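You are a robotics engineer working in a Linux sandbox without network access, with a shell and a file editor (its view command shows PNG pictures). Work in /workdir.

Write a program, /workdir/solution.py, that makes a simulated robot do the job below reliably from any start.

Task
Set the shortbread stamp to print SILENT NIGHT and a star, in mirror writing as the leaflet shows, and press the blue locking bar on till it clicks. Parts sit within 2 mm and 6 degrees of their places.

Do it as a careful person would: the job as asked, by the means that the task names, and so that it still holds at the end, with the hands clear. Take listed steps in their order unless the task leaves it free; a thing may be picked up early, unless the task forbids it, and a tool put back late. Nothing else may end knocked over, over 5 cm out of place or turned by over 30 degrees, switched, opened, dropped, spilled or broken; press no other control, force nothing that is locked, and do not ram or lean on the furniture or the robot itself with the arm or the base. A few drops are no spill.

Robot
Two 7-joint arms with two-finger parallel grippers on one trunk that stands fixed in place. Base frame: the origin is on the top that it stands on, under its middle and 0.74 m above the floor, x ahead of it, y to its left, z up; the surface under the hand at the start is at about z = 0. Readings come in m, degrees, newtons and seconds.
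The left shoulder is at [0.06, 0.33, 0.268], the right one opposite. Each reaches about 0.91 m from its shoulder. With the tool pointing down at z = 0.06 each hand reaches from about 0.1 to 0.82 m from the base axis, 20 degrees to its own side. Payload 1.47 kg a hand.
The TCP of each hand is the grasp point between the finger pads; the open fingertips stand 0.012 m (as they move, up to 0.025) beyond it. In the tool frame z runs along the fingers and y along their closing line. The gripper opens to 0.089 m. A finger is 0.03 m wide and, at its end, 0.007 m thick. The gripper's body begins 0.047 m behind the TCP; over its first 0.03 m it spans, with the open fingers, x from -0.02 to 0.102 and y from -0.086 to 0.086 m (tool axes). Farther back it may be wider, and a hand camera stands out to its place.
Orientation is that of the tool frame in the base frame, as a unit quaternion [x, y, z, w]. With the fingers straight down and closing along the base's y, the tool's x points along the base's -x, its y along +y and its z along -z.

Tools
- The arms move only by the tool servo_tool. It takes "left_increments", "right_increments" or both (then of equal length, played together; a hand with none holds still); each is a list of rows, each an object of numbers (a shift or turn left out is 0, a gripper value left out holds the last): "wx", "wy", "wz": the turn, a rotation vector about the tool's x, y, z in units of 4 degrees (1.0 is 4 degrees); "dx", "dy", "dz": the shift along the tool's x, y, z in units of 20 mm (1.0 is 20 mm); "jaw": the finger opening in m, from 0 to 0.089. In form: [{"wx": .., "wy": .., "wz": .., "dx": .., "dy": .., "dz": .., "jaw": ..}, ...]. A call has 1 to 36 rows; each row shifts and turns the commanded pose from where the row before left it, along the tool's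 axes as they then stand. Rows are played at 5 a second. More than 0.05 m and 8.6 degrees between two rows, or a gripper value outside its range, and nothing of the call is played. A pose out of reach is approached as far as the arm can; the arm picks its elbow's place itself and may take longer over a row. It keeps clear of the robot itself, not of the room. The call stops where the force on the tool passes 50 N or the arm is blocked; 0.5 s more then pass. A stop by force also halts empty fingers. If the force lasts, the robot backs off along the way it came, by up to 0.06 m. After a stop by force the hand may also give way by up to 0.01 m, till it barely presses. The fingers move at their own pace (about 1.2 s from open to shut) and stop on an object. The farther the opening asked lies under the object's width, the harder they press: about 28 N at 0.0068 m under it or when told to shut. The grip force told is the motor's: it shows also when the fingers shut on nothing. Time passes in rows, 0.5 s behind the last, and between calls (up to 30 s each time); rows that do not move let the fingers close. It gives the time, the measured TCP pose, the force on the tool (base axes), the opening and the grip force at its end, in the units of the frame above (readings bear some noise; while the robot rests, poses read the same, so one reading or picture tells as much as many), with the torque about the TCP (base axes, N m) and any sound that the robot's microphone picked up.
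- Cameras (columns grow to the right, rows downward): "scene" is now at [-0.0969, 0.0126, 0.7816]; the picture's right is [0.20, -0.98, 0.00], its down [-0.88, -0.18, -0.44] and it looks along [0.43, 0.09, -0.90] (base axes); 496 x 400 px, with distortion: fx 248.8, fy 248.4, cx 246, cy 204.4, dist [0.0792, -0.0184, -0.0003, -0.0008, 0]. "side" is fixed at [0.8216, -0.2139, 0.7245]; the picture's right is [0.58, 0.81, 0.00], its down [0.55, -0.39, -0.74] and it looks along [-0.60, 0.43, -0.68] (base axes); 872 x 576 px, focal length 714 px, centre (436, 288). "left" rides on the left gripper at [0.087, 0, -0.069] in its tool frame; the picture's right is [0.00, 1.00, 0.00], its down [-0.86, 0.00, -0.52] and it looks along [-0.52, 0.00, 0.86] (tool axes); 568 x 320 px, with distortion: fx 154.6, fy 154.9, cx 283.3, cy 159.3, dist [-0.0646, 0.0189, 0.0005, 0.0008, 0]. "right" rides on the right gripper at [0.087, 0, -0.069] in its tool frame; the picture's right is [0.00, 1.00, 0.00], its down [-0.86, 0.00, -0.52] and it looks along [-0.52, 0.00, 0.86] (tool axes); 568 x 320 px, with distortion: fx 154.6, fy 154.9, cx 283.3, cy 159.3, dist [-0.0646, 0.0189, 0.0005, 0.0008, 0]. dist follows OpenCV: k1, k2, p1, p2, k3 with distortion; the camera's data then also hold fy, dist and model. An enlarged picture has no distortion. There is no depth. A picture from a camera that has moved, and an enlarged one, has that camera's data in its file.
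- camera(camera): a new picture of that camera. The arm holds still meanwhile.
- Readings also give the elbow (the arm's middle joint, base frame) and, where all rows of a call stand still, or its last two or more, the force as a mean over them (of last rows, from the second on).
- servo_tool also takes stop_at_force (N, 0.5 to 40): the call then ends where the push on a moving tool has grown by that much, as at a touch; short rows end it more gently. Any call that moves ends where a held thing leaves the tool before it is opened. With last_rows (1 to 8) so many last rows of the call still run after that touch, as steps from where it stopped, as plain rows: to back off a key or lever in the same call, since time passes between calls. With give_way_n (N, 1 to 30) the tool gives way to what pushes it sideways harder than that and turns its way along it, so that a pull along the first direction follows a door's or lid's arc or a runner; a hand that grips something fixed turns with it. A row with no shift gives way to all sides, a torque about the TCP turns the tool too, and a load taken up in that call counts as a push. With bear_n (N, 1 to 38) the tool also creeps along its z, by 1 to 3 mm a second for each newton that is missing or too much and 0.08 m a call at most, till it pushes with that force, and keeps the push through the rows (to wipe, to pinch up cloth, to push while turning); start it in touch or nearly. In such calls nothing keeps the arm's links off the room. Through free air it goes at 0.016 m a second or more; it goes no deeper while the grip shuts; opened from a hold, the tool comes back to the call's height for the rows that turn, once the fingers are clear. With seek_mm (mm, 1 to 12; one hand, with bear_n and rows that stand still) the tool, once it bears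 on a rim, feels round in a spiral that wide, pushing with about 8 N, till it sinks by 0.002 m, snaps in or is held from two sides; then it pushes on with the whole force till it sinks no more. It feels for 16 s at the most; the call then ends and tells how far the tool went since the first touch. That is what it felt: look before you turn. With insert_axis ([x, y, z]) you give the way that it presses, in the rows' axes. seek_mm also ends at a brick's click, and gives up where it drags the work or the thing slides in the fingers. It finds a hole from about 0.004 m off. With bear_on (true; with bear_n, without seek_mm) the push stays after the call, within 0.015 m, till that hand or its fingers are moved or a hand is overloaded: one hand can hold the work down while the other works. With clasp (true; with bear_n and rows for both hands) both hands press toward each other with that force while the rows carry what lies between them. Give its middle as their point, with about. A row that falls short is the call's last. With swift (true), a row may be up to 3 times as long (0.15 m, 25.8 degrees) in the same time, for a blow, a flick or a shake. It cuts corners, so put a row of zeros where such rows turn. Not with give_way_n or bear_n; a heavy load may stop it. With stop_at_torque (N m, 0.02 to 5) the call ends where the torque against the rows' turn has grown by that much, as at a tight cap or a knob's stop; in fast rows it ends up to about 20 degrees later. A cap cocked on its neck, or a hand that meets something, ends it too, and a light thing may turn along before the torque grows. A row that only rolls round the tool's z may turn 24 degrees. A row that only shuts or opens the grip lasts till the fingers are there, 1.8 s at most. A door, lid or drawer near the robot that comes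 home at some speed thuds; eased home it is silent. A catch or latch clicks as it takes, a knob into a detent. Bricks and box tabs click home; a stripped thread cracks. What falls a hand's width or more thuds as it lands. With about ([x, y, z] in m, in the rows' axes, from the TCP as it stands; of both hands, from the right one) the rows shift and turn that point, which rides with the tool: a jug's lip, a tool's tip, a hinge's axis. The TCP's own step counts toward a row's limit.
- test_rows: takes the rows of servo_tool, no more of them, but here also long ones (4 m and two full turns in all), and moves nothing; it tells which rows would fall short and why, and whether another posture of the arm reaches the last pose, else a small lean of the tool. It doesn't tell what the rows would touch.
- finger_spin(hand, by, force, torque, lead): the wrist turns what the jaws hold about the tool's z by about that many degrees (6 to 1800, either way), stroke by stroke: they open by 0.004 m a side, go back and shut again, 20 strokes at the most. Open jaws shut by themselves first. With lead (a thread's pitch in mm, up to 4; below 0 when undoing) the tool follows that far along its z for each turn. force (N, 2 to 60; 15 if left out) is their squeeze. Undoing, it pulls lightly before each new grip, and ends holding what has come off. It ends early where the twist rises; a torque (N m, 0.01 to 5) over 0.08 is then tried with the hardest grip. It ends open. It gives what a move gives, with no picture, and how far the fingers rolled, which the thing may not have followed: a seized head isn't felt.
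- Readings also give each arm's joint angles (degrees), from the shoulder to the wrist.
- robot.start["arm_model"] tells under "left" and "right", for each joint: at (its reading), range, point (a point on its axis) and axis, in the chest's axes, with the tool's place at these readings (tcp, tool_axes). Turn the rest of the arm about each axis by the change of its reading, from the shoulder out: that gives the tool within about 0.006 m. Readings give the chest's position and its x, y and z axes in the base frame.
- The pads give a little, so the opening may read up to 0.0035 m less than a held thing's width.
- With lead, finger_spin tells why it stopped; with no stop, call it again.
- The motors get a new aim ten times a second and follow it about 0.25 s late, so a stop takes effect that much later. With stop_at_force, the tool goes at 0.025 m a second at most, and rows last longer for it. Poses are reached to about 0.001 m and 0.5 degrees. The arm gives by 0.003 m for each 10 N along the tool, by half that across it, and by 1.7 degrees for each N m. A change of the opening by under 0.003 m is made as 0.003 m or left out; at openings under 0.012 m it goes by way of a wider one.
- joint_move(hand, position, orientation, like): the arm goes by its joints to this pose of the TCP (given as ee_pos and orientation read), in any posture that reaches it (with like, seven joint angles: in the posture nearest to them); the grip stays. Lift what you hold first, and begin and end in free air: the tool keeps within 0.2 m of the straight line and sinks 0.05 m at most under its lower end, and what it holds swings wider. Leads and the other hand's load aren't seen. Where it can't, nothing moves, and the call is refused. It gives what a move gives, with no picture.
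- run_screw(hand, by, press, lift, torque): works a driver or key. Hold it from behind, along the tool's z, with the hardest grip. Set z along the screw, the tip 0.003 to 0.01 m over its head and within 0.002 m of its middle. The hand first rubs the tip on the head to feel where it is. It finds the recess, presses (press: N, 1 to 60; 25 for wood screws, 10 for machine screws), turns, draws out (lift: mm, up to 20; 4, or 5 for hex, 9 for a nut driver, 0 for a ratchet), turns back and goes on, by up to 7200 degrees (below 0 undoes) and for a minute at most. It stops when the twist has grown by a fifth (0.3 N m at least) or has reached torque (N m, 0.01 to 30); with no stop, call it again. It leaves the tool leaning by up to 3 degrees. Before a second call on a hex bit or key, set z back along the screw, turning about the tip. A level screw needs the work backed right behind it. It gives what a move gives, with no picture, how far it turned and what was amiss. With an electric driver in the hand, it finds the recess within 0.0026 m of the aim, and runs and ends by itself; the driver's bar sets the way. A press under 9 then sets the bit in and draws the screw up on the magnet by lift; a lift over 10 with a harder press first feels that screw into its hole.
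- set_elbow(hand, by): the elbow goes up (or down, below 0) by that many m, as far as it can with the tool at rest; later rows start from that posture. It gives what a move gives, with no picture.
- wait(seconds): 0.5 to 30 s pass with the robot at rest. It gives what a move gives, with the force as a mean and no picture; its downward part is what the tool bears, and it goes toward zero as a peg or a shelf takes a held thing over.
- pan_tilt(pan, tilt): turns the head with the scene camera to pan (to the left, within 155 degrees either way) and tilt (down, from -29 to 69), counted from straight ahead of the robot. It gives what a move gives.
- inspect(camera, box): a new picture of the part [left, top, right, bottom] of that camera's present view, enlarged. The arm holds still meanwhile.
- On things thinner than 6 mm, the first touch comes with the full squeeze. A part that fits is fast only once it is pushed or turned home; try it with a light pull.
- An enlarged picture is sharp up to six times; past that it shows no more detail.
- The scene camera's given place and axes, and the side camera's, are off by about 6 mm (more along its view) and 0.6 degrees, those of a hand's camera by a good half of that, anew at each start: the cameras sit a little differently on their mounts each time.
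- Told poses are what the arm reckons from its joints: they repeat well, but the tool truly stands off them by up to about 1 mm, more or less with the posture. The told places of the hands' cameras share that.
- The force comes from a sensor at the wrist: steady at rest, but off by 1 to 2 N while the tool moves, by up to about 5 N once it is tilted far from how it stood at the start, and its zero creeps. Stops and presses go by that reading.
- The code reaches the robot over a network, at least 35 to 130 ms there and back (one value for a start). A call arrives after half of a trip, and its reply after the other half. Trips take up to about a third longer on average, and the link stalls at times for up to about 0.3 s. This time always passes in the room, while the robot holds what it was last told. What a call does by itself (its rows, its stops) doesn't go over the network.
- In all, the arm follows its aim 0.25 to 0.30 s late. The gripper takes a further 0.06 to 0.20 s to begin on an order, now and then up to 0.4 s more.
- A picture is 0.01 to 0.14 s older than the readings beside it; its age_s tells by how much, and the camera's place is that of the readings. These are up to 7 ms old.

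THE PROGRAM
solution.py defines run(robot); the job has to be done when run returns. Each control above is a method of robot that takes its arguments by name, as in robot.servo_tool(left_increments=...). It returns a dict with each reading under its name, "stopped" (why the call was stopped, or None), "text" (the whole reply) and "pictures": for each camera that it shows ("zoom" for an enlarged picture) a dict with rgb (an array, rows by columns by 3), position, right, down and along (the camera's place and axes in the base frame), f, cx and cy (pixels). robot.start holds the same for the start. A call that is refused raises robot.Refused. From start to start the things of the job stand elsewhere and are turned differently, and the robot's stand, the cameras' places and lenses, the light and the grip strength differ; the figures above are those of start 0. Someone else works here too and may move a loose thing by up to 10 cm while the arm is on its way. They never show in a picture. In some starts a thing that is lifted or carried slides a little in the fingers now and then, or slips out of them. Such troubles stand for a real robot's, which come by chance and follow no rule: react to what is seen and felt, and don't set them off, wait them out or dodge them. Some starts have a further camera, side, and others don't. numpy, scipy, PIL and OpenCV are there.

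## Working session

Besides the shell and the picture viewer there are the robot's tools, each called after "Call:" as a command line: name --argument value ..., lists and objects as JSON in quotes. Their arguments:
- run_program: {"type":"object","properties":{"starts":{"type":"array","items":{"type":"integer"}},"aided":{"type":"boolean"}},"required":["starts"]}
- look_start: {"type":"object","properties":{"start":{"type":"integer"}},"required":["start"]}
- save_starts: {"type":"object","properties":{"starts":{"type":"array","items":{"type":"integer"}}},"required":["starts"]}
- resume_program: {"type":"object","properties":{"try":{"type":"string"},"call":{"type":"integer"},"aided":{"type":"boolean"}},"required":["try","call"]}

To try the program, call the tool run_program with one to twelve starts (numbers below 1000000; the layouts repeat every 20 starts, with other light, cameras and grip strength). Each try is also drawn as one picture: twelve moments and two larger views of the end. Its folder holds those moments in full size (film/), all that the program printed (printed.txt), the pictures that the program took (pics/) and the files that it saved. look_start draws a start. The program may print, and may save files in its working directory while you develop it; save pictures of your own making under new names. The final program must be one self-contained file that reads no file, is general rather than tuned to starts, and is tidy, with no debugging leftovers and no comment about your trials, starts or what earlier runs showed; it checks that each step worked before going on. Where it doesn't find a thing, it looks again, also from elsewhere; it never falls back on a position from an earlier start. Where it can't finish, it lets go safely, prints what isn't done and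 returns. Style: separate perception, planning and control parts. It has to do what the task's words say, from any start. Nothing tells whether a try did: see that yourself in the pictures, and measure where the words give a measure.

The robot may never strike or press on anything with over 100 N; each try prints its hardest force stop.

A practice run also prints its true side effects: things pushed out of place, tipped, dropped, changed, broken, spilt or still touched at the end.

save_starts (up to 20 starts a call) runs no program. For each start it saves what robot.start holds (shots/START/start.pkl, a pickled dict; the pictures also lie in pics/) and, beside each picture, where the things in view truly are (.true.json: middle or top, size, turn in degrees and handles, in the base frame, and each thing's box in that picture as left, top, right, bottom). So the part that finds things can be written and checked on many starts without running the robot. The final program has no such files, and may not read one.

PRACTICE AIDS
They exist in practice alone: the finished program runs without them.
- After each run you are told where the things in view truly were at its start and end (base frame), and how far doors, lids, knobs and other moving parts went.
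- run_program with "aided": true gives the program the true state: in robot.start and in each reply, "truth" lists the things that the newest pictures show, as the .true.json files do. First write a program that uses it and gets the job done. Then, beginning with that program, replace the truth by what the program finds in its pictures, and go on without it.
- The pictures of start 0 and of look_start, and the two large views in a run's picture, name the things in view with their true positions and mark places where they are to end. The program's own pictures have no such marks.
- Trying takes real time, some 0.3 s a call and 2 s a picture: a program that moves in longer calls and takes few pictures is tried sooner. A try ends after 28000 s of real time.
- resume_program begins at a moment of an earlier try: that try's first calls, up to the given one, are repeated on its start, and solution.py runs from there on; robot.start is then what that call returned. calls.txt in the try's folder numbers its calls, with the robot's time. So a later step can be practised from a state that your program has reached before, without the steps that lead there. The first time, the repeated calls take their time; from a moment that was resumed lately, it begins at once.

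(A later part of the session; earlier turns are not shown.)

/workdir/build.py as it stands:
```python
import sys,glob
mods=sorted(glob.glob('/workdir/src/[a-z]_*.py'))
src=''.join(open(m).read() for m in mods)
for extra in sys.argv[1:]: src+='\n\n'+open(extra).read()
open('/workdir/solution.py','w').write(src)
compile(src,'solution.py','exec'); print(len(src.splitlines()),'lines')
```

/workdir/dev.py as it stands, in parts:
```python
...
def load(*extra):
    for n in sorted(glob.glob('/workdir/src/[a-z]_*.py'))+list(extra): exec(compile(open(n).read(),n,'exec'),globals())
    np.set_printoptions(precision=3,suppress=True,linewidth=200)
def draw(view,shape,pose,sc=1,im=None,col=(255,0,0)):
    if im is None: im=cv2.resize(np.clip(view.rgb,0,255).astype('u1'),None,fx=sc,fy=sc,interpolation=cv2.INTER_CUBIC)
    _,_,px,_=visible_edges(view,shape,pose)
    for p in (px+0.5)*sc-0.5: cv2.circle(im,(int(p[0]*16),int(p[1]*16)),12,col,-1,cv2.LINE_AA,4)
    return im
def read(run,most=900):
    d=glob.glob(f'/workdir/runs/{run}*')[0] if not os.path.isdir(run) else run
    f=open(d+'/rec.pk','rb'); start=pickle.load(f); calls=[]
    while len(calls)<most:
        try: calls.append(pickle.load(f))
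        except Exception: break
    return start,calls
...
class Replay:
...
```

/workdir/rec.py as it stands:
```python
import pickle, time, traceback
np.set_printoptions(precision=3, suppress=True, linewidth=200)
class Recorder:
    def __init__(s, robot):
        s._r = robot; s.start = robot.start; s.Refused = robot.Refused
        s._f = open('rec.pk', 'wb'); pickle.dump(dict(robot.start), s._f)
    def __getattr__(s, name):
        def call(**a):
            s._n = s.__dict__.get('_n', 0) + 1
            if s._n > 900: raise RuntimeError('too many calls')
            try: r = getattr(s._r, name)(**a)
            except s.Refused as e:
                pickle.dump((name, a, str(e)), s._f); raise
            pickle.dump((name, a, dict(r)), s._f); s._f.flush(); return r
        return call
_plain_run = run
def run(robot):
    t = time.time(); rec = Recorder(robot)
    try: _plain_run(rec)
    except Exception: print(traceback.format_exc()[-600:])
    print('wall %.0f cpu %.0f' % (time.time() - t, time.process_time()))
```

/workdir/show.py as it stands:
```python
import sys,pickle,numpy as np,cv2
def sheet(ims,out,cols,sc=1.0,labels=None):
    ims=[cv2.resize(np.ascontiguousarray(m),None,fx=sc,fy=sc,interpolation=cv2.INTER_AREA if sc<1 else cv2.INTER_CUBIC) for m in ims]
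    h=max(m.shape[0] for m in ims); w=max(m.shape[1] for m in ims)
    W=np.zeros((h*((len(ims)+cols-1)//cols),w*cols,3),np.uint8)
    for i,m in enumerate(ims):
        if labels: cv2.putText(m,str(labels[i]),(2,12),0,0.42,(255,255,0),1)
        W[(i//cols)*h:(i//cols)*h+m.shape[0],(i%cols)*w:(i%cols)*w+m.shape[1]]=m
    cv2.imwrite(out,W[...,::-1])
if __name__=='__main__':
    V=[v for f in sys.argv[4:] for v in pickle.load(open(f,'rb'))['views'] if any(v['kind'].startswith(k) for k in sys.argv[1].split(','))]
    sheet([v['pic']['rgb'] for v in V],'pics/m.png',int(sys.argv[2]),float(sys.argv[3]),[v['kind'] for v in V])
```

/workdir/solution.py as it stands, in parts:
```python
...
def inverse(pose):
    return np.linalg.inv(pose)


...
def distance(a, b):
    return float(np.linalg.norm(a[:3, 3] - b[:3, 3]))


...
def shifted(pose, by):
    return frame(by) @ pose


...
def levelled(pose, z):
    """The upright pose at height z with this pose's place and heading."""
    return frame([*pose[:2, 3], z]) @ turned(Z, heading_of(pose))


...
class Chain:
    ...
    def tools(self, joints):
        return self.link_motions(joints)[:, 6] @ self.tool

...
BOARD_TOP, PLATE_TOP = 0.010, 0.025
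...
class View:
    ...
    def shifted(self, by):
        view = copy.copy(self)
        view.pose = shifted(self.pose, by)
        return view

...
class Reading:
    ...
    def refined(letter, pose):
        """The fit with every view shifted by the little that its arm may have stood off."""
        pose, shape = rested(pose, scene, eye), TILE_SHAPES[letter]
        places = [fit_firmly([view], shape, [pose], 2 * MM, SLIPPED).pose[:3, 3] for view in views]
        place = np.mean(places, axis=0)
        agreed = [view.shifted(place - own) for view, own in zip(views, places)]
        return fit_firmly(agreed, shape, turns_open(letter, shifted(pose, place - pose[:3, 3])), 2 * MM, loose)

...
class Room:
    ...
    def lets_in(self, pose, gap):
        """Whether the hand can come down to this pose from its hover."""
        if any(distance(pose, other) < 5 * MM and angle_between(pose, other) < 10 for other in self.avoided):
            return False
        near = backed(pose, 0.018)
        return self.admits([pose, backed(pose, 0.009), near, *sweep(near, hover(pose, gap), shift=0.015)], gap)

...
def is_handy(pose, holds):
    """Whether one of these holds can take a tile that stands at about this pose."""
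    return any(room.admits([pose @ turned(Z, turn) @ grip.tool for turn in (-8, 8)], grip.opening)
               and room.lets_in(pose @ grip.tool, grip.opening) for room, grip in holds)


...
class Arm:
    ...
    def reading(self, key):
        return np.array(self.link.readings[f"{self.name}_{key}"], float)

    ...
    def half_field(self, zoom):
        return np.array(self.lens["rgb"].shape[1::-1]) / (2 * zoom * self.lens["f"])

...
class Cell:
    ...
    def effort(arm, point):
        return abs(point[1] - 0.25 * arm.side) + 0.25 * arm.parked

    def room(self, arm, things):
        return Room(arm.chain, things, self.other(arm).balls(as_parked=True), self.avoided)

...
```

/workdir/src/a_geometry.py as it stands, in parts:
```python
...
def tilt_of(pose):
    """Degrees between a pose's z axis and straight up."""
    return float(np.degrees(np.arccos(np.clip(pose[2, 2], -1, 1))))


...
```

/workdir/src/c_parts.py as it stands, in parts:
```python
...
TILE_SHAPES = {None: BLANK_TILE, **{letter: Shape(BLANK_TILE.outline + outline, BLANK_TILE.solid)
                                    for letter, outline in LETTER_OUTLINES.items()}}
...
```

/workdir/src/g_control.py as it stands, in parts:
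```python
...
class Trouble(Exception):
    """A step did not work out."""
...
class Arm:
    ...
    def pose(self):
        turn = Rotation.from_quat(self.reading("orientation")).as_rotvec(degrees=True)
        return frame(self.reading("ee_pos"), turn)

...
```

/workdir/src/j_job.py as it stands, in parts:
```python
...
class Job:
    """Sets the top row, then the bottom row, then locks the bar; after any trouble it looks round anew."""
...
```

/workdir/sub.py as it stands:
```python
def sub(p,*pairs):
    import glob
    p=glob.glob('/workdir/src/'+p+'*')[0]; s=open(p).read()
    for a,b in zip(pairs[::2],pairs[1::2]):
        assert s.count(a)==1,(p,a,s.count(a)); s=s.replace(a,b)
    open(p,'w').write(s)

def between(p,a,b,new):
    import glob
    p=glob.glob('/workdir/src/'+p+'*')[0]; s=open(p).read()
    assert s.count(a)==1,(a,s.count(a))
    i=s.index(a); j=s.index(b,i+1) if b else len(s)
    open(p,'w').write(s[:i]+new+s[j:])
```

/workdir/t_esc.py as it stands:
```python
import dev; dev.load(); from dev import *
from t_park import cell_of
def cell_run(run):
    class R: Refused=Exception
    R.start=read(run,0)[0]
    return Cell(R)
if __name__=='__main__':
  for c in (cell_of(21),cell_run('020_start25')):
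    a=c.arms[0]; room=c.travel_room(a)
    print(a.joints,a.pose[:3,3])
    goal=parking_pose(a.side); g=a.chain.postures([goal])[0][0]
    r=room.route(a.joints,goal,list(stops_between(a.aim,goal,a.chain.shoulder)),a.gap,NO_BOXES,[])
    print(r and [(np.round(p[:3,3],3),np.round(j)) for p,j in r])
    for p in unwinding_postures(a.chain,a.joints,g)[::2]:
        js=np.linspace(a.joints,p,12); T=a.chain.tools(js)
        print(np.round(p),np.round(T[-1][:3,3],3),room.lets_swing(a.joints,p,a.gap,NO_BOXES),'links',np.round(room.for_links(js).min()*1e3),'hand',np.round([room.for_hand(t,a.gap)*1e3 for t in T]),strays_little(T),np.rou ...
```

View /workdir/pics/m.png

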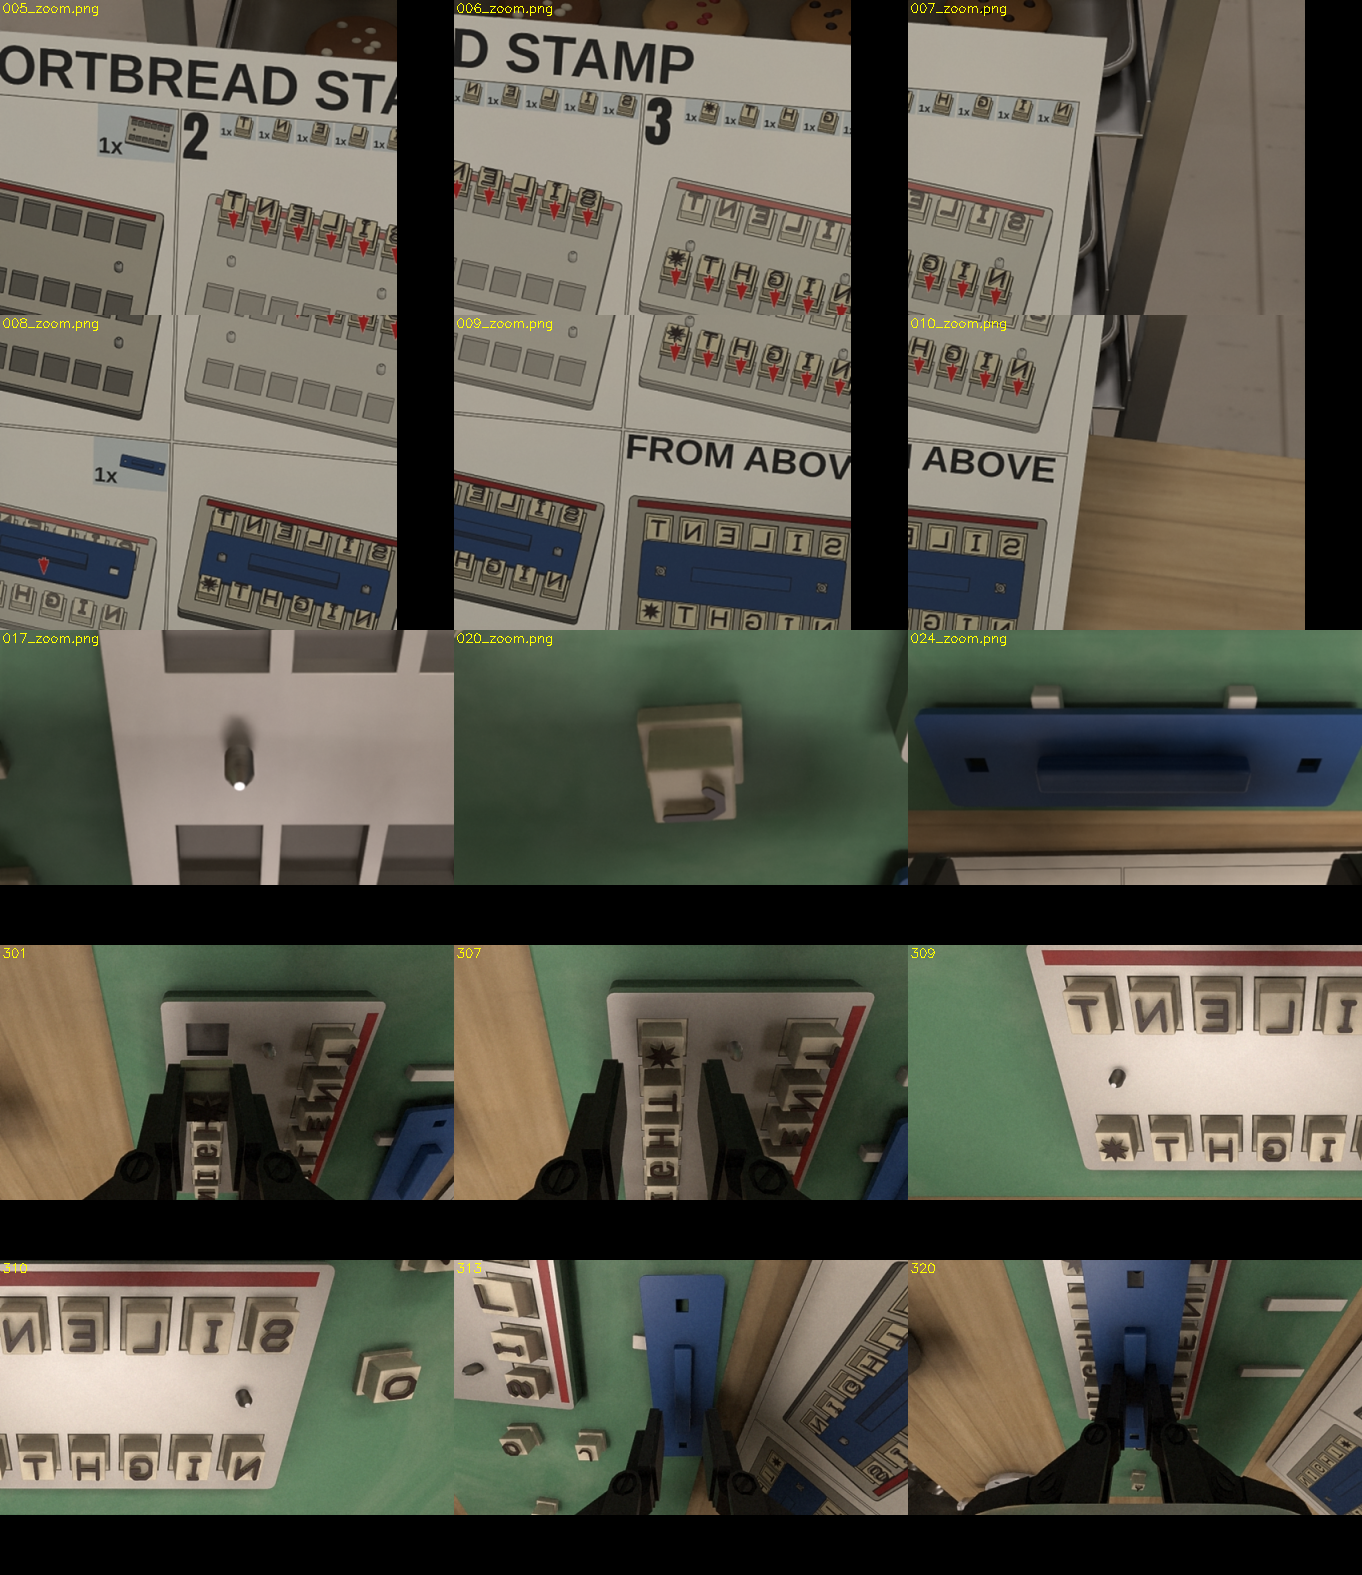

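```bash
cd /workdir && cat trace.py; cat > troubles.py <<'E'
import dev; dev.load(); from dev import *
import io,contextlib,traceback
def troubles(run):
    R=Replay(run); job=Job(R); out=[]; last={}
    tt=dev.track_tile
    def track(view,tile):
        r=tt(view,tile); last['t']=(view,tile.letter,tile.pose.copy()); return r
    dev.track_tile=track
    init=Trouble.__init__
    def hook(self,msg):
        init(self,msg)
        if 'refused' in msg: return
        k=R.k-1
        z=[c for c in R.calls[:k+1] if c[0]=='inspect'][-1][2]['pictures']['zoom']['rgb']
        im=z
        if 'tile is not where it was' in msg and 'put' not in msg:
            v,l,p=last['t']; im=draw(v,TILE_SHAPES[l],p); msg+=f' {l} {np.round(p[:3,3],3)} tilt {tilt_of(p):.0f}'
        out.append((k,msg,im)); print(run,k,msg,flush=True)
    Trouble.__init__=hook
    try:
        with contextlib.redirect_stderr(io.StringIO()): job.run()
    except Diverged as e: print('diverged',e)
    Trouble.__init__=init; dev.track_tile=tt
    return out
if __name__=='__main__':
    ims=[];labs=[]
    for run in sys.argv[1:]:
        for k,m,im in troubles(run): ims.append(im); labs.append(f'{run} {k}')
    if ims: sheet(ims,'pics/m.png',3,0.7,labs)
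E
time python3 troubles.py 021_start32 021_start36 021_start37 021_start39 2>&1 | grep -v "^Trouble\|^The stamp"
```

```text
"""trace.py RUN [from to]: replays a run with its own solution.py and logs the steps; keeps perception calls in LOG."""
import sys,glob,functools,pickle,time
import numpy as np
import dev
def replay(run,verbose=True,span=(0,1e9),quiet=()):
    d=glob.glob(f'/workdir/runs/{run}')[0]
    ns={'__name__':'sol'}; import types; m=types.ModuleType('sol'); sys.modules['sol']=m; ns=m.__dict__
    exec(compile(open(d+'/solution.py').read(),'sol.py','exec'),ns)
    r=dev.Replay(d); LOG=[]; lines=[]
    def now():
        for k in range(r.k-1,-1,-1):
            x=r.calls[k][2]
            if isinstance(x,dict) and 'time_s' in x: return x['time_s']
        return 0
    def say(*a):
        if verbose and span[0]<=r.k<=span[1] and a[0] not in quiet: print(f'{r.k:3d} {now():4.0f}s',*a)
    def P(T): return '(%.0f %.0f %.1f | h%.0f t%.0f)'%(*T[:3,3]*1e3,ns['heading_of'](T),ns['tilt_of'](T))
    def H(T): return '(%.0f %.0f %.0f | y%.0f r%.0f p%.0f)'%(*T[:3,3]*1e3,*ns['hand_angles'](T))
    def rel(A,B): D=np.linalg.inv(A)@B; return np.round(np.r_[D[:3,3]*1e3,ns['rotvec'](D)],1)
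    import copy
    def hook(name,show,owner=None):
        o=ns[owner] if owner else None; f=getattr(o,name) if o else ns[name]
        static=o is not None and isinstance(o.__dict__[name],staticmethod)
        def g(*a,**k):
            a0=[copy.copy(x) if type(x).__name__ in('Tile','Scene') else x for x in a]
            for x in a0:
                if type(x).__name__=='Scene': x.tiles=list(x.tiles); x.filled=set(x.filled)
            a0=[set(x) if isinstance(x,set) else x for x in a0]
            try: out=f(*a,**k)
            except ns['Trouble'] as e: raise
            LOG.append((name,r.k,a0,out))
            s=show(a0,out)
            if s is not None: say(name,s)
            return out
        if o: setattr(o,name,staticmethod(g) if static else g)
        else: ns[name]=g
    F=lambda f:'None' if f is None else 's%.2f n%d'%(f.support,f.samples)
    hook('track_tile',lambda a,o:f'{a[1].letter} {P(a[1].pose)} {"None" if o is None else rel(a[1].pose,o)[[0,1,5]]}')
    hook('track_held',lambda a,o:'None' if o is None else f'{rel(a[3],o)}')
    hook('track_plate',lambda a,o:f'{F(o)} {rel(a[1],o.pose)[[0,1,5]] if o else ""}' if o is None or o.support<0.85 or np.abs(rel(a[1],o.pose)[:2]).max()>1.5 else None)
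    hook('track_bar',lambda a,o:f'{F(o)} {P(a[1])} {rel(a[1],o.pose) if o else ""}')
    hook('is_seated',lambda a,o:None if o else f'{a[2].letter} NO')
    hook('study_tile',lambda a,o:f'{np.round(a[1]*1e3)} -> '+('None' if o is None else f'{o.letter} {P(o.pose)}'))
    hook('upright_tile',lambda a,o:None)
    hook('find_tiles',lambda a,o:f'{"".join(sorted(t.letter for t in o[0]))} doubtful {[tuple(int(v) for v in s[:2]*1e3) for s in o[1]]} clutter {len(o[2].poses)}')
    hook('find_bar',lambda a,o:'None' if o is None else P(o))
    hook('fit_mount',lambda a,o:f'n{len(a[0])} rms {o[2]*1e3:.2f}')
    hook('turning_move',lambda a,o:f'{a[1].letter} {P(a[1].pose)} '+('None' if o is None else f'pick {H(a[1].pose@o[0].tool)} w{o[0].width*1e3:.0f} down {H(o[1])} tile {P(o[1]@np.linalg.inv(o[0].tool))}'))
    hook('direct_move',lambda a,o:None if o else f'{P(a[2])} None')
    hook('feel_toward',lambda a,o:f'{a[0].name[0]} short {o*1e3:.1f} {(a[0].link.readings["stopped"] or "")[:22]}' if o>0.0028 else None,'Arm')
    hook('feel_in',lambda a,o:f'{a[0].name[0]} {o} {np.round((a[0].pose[:3,3]-a[1][:3,3])*1e3,1)} gap {a[0].gap*1e3:.1f}','Handler')
    hook('_go',lambda a,o:None if o else f'{a[1].name} FAILED from {H(a[1].aim)} j7 {a[1].joints[6]:.0f}'+(f' to {H(a[2][0])}' if isinstance(a[2],list) else ''),'Cell')
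    hook('reaches',lambda a,o:None if o else f'{a[0].name[0]} NO to {H(a[1])} '+a[0].link.readings['text'][:int(__import__("os").environ.get("TXT",0))],'Arm')
    hook('swing_to',lambda a,o:(None if np.abs(a[0].joints-a[2]).max()<15 else f'{a[0].name[0]} other posture {np.round(a[0].joints-a[2])}') if o else f'{a[0].name[0]} REFUSED from {H(a[0].aim)} to {H(a[1])}','Arm')
    ns['print']=lambda *a:say('>>>',*a)
    job=None
    try: ns.get('_plain_run',ns['run'])(r)
    except dev.Diverged as e: print('diverged',e)
    return ns,LOG,job,r
if __name__=='__main__':
    import os
    replay(sys.argv[1],True,tuple(map(int,sys.argv[2:4])) or (0,1e9),os.environ.get('Q','').split(','))
021_start32 148 the left arm did not get through: stopped (left hand): the held thing left the tool; the commanded pose is now the measured one
021_start32 239 a tile is not where it was G [ 0.415 -0.181  0.01 ] tilt 0
021_start36 208 a tile is not where it was G [ 0.413 -0.169  0.01 ] tilt 0
021_start37 51 a tile is not where it was N [ 0.35  -0.325  0.01 ] tilt 0
021_start37 173 the left arm did not get through: stopped (left hand): the held thing left the tool; the commanded pose is now the measured one
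021_start39 118 a tile is not where it was S [ 0.217 -0.193  0.01 ] tilt 0
real	3m21.683s
user	3m44.594s
sys	0m2.375s
```

View /workdir/pics/m.png

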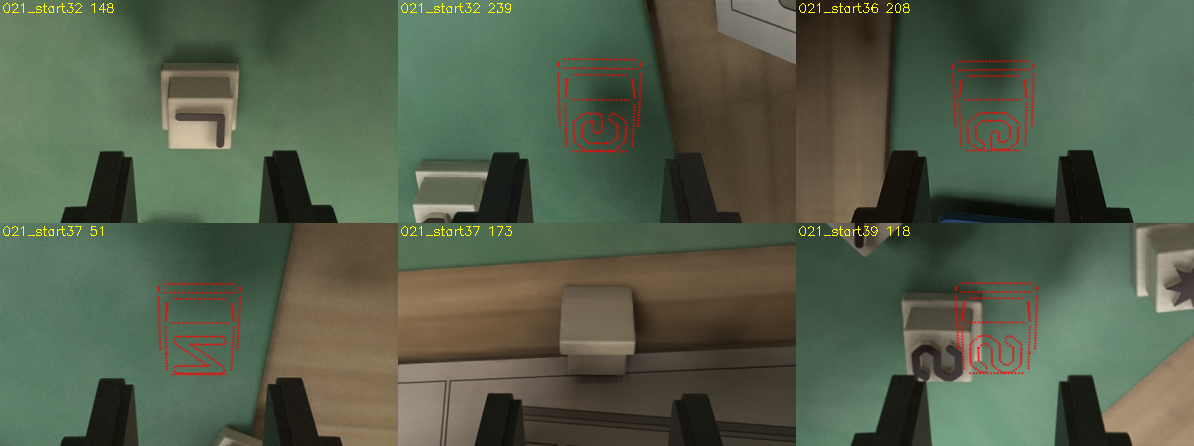

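```bash
cd /workdir && python3 - <<'E'
import dev; dev.load(); from dev import *
import collections
cnt=collections.Counter()
for run in sorted(glob.glob('runs/021_*'))+sorted(glob.glob('runs/020_*')):
    st,calls=read(run)
    out=[]
    for k,(n,a,r) in enumerate(calls):
        if isinstance(r,dict):
            m=re.search(r'[^\n]*heard[^\n]*',r['text'])
            if m: out.append((k,a.get('bear_n'),m.group(0)[:90]))
    print(run[5:],out)
E
python3 -m pyflakes --version 2>&1 | head -1
cat > unused.py <<'E'
import ast,re,sys
src=open('solution.py').read(); t=ast.parse(src)
names=set()
for n in ast.walk(t):
    if isinstance(n,(ast.FunctionDef,ast.ClassDef)): names.add(n.name)
    elif isinstance(n,ast.Name) and isinstance(n.ctx,ast.Store): names.add(n.id)
    elif isinstance(n,ast.Attribute) and isinstance(n.ctx,ast.Store): names.add(n.attr)
    elif isinstance(n,ast.alias): names.add(n.asname or n.name)
print([n for n in names if len(re.findall(r'\b'+n+r'\b',src))<2])
for f in ast.walk(t):
    if isinstance(f,ast.FunctionDef):
        loads={n.id for n in ast.walk(f) if isinstance(n,ast.Name) and isinstance(n.ctx,ast.Load)}
        st={n.id for n in ast.walk(f) if isinstance(n,ast.Name) and isinstance(n.ctx,ast.Store)}|{a.arg for a in f.args.args}
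        u=st-loads-{'_','self'}
        if u: print(f.name,u)
print('longest',max(map(len,src.splitlines())),sum(len(l)>120 for l in src.splitlines()))
E
python3 build.py; python3 unused.py
```

```text
021_start21 [(293, 22, 'heard: snap')]
021_start25 [(328, 22, 'heard: snap')]
021_start28 [(332, 22, 'heard: snap')]
021_start32 [(349, 22, 'heard: snap')]
021_start36 [(405, 22, 'heard: snap')]
021_start37 [(364, 22, 'heard: snap')]
021_start38 [(304, 22, 'heard: snap')]
021_start39 [(360, 22, 'heard: snap')]
020_start11 [(399, 22, 'heard: snap')]
020_start15 [(314, 22, 'heard: snap')]
020_start21 []
020_start25 []
020_start30 [(381, 22, 'heard: snap')]
020_start34 [(536, 22, 'heard: snap')]
python3.13: No module named pyflakes
2201 lines
['__getitem__']
longest 126 7
```

```bash
cd /workdir && awk 'length>120 {print FILENAME": "FNR": "$0}' src/*.py
```

```text
src/e_finding.py: 326:         clear *= strength >= cv2.remap(strength, columns + way * np.cos(angle), rows + way * np.sin(angle), cv2.INTER_LINEAR)
src/e_finding.py: 395:             fit, letter = refined(reading.letter, shifted(reading.pose, (fit.pose - reading.pose)[:3, 3])), reading.letter
src/f_planning.py: 172:                 if not any(np.allclose(end, poses[k], atol=0.01) and distance(start, place) < 0.015 for start, end in barred):
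src/f_planning.py: 258:     for axis, pitch, across, deep in itertools.product((1, 0), range(-180, 180, 15), range(-16, 17, 4), range(-6, 13, 3)):
src/f_planning.py: 344:             if room.lets_in(down, grip.opening) and is_handy(levelled(down @ inverse(grip.tool), BOARD_TOP), next_holds):
src/g_control.py: 171:         middle = np.clip(middle, -self.half_field(1) + self.half_field(zoom), self.half_field(1) - self.half_field(zoom))
src/j_job.py: 55:         return sorted(itertools.product(self.cell.arms, tiles), key=lambda pair: self.cell.effort(pair[0], pair[1].middle))
```

```bash
cd /workdir && python3 - <<'E'
from sub import sub,between
sub('e_','''        clear *= strength >= cv2.remap(strength, columns + way * np.cos(angle), rows + way * np.sin(angle), cv2.INTER_LINEAR)
''','''        beside = cv2.remap(strength, columns + way * np.cos(angle), rows + way * np.sin(angle), cv2.INTER_LINEAR)
        clear *= strength >= beside
''','''            fit, letter = refined(reading.letter, shifted(reading.pose, (fit.pose - reading.pose)[:3, 3])), reading.letter
''','''            letter = reading.letter
            fit = refined(letter, shifted(reading.pose, (fit.pose - reading.pose)[:3, 3]))
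''')
sub('f_','''            place = self.chain.tools(here[None])[0]
            for k in unvisited:
                if not any(np.allclose(end, poses[k], atol=0.01) and distance(start, place) < 0.015 for start, end in barred):
''','''            shunned = [end for start, end in barred if distance(start, self.chain.tools(here[None])[0]) < 0.015]
            for k in unvisited:
                if not any(np.allclose(end, poses[k], atol=0.01) for end in shunned):
''','''    holds = []
    for axis, pitch, across, deep in itertools.product((1, 0), range(-180, 180, 15), range(-16, 17, 4), range(-6, 13, 3)):
''','''    holds, choices = [], ((1, 0), range(-180, 180, 15), range(-16, 17, 4), range(-6, 13, 3))
    for axis, pitch, across, deep in itertools.product(*choices):
''','''            if room.lets_in(down, grip.opening) and is_handy(levelled(down @ inverse(grip.tool), BOARD_TOP), next_holds):
''','''            stands = levelled(down @ inverse(grip.tool), BOARD_TOP)
            if room.lets_in(down, grip.opening) and is_handy(stands, next_holds):
''')
sub('g_','''        middle = np.clip(middle, -self.half_field(1) + self.half_field(zoom), self.half_field(1) - self.half_field(zoom))
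''','''        play = self.half_field(1) - self.half_field(zoom)
        middle = np.clip(middle, -play, play)
''')
sub('j_','''        return sorted(itertools.product(self.cell.arms, tiles), key=lambda pair: self.cell.effort(pair[0], pair[1].middle))
''','''        pairs = itertools.product(self.cell.arms, tiles)
        return sorted(pairs, key=lambda pair: self.cell.effort(pair[0], pair[1].middle))
''')
E
python3 build.py; python3 unused.py; python3 t_esc.py | grep -c None; cp -r src src_v3; cp solution.py final_v3.py; python3 build.py rec.py
```

```text
2206 lines
['__getitem__']
longest 119 0
0
2229 lines
```

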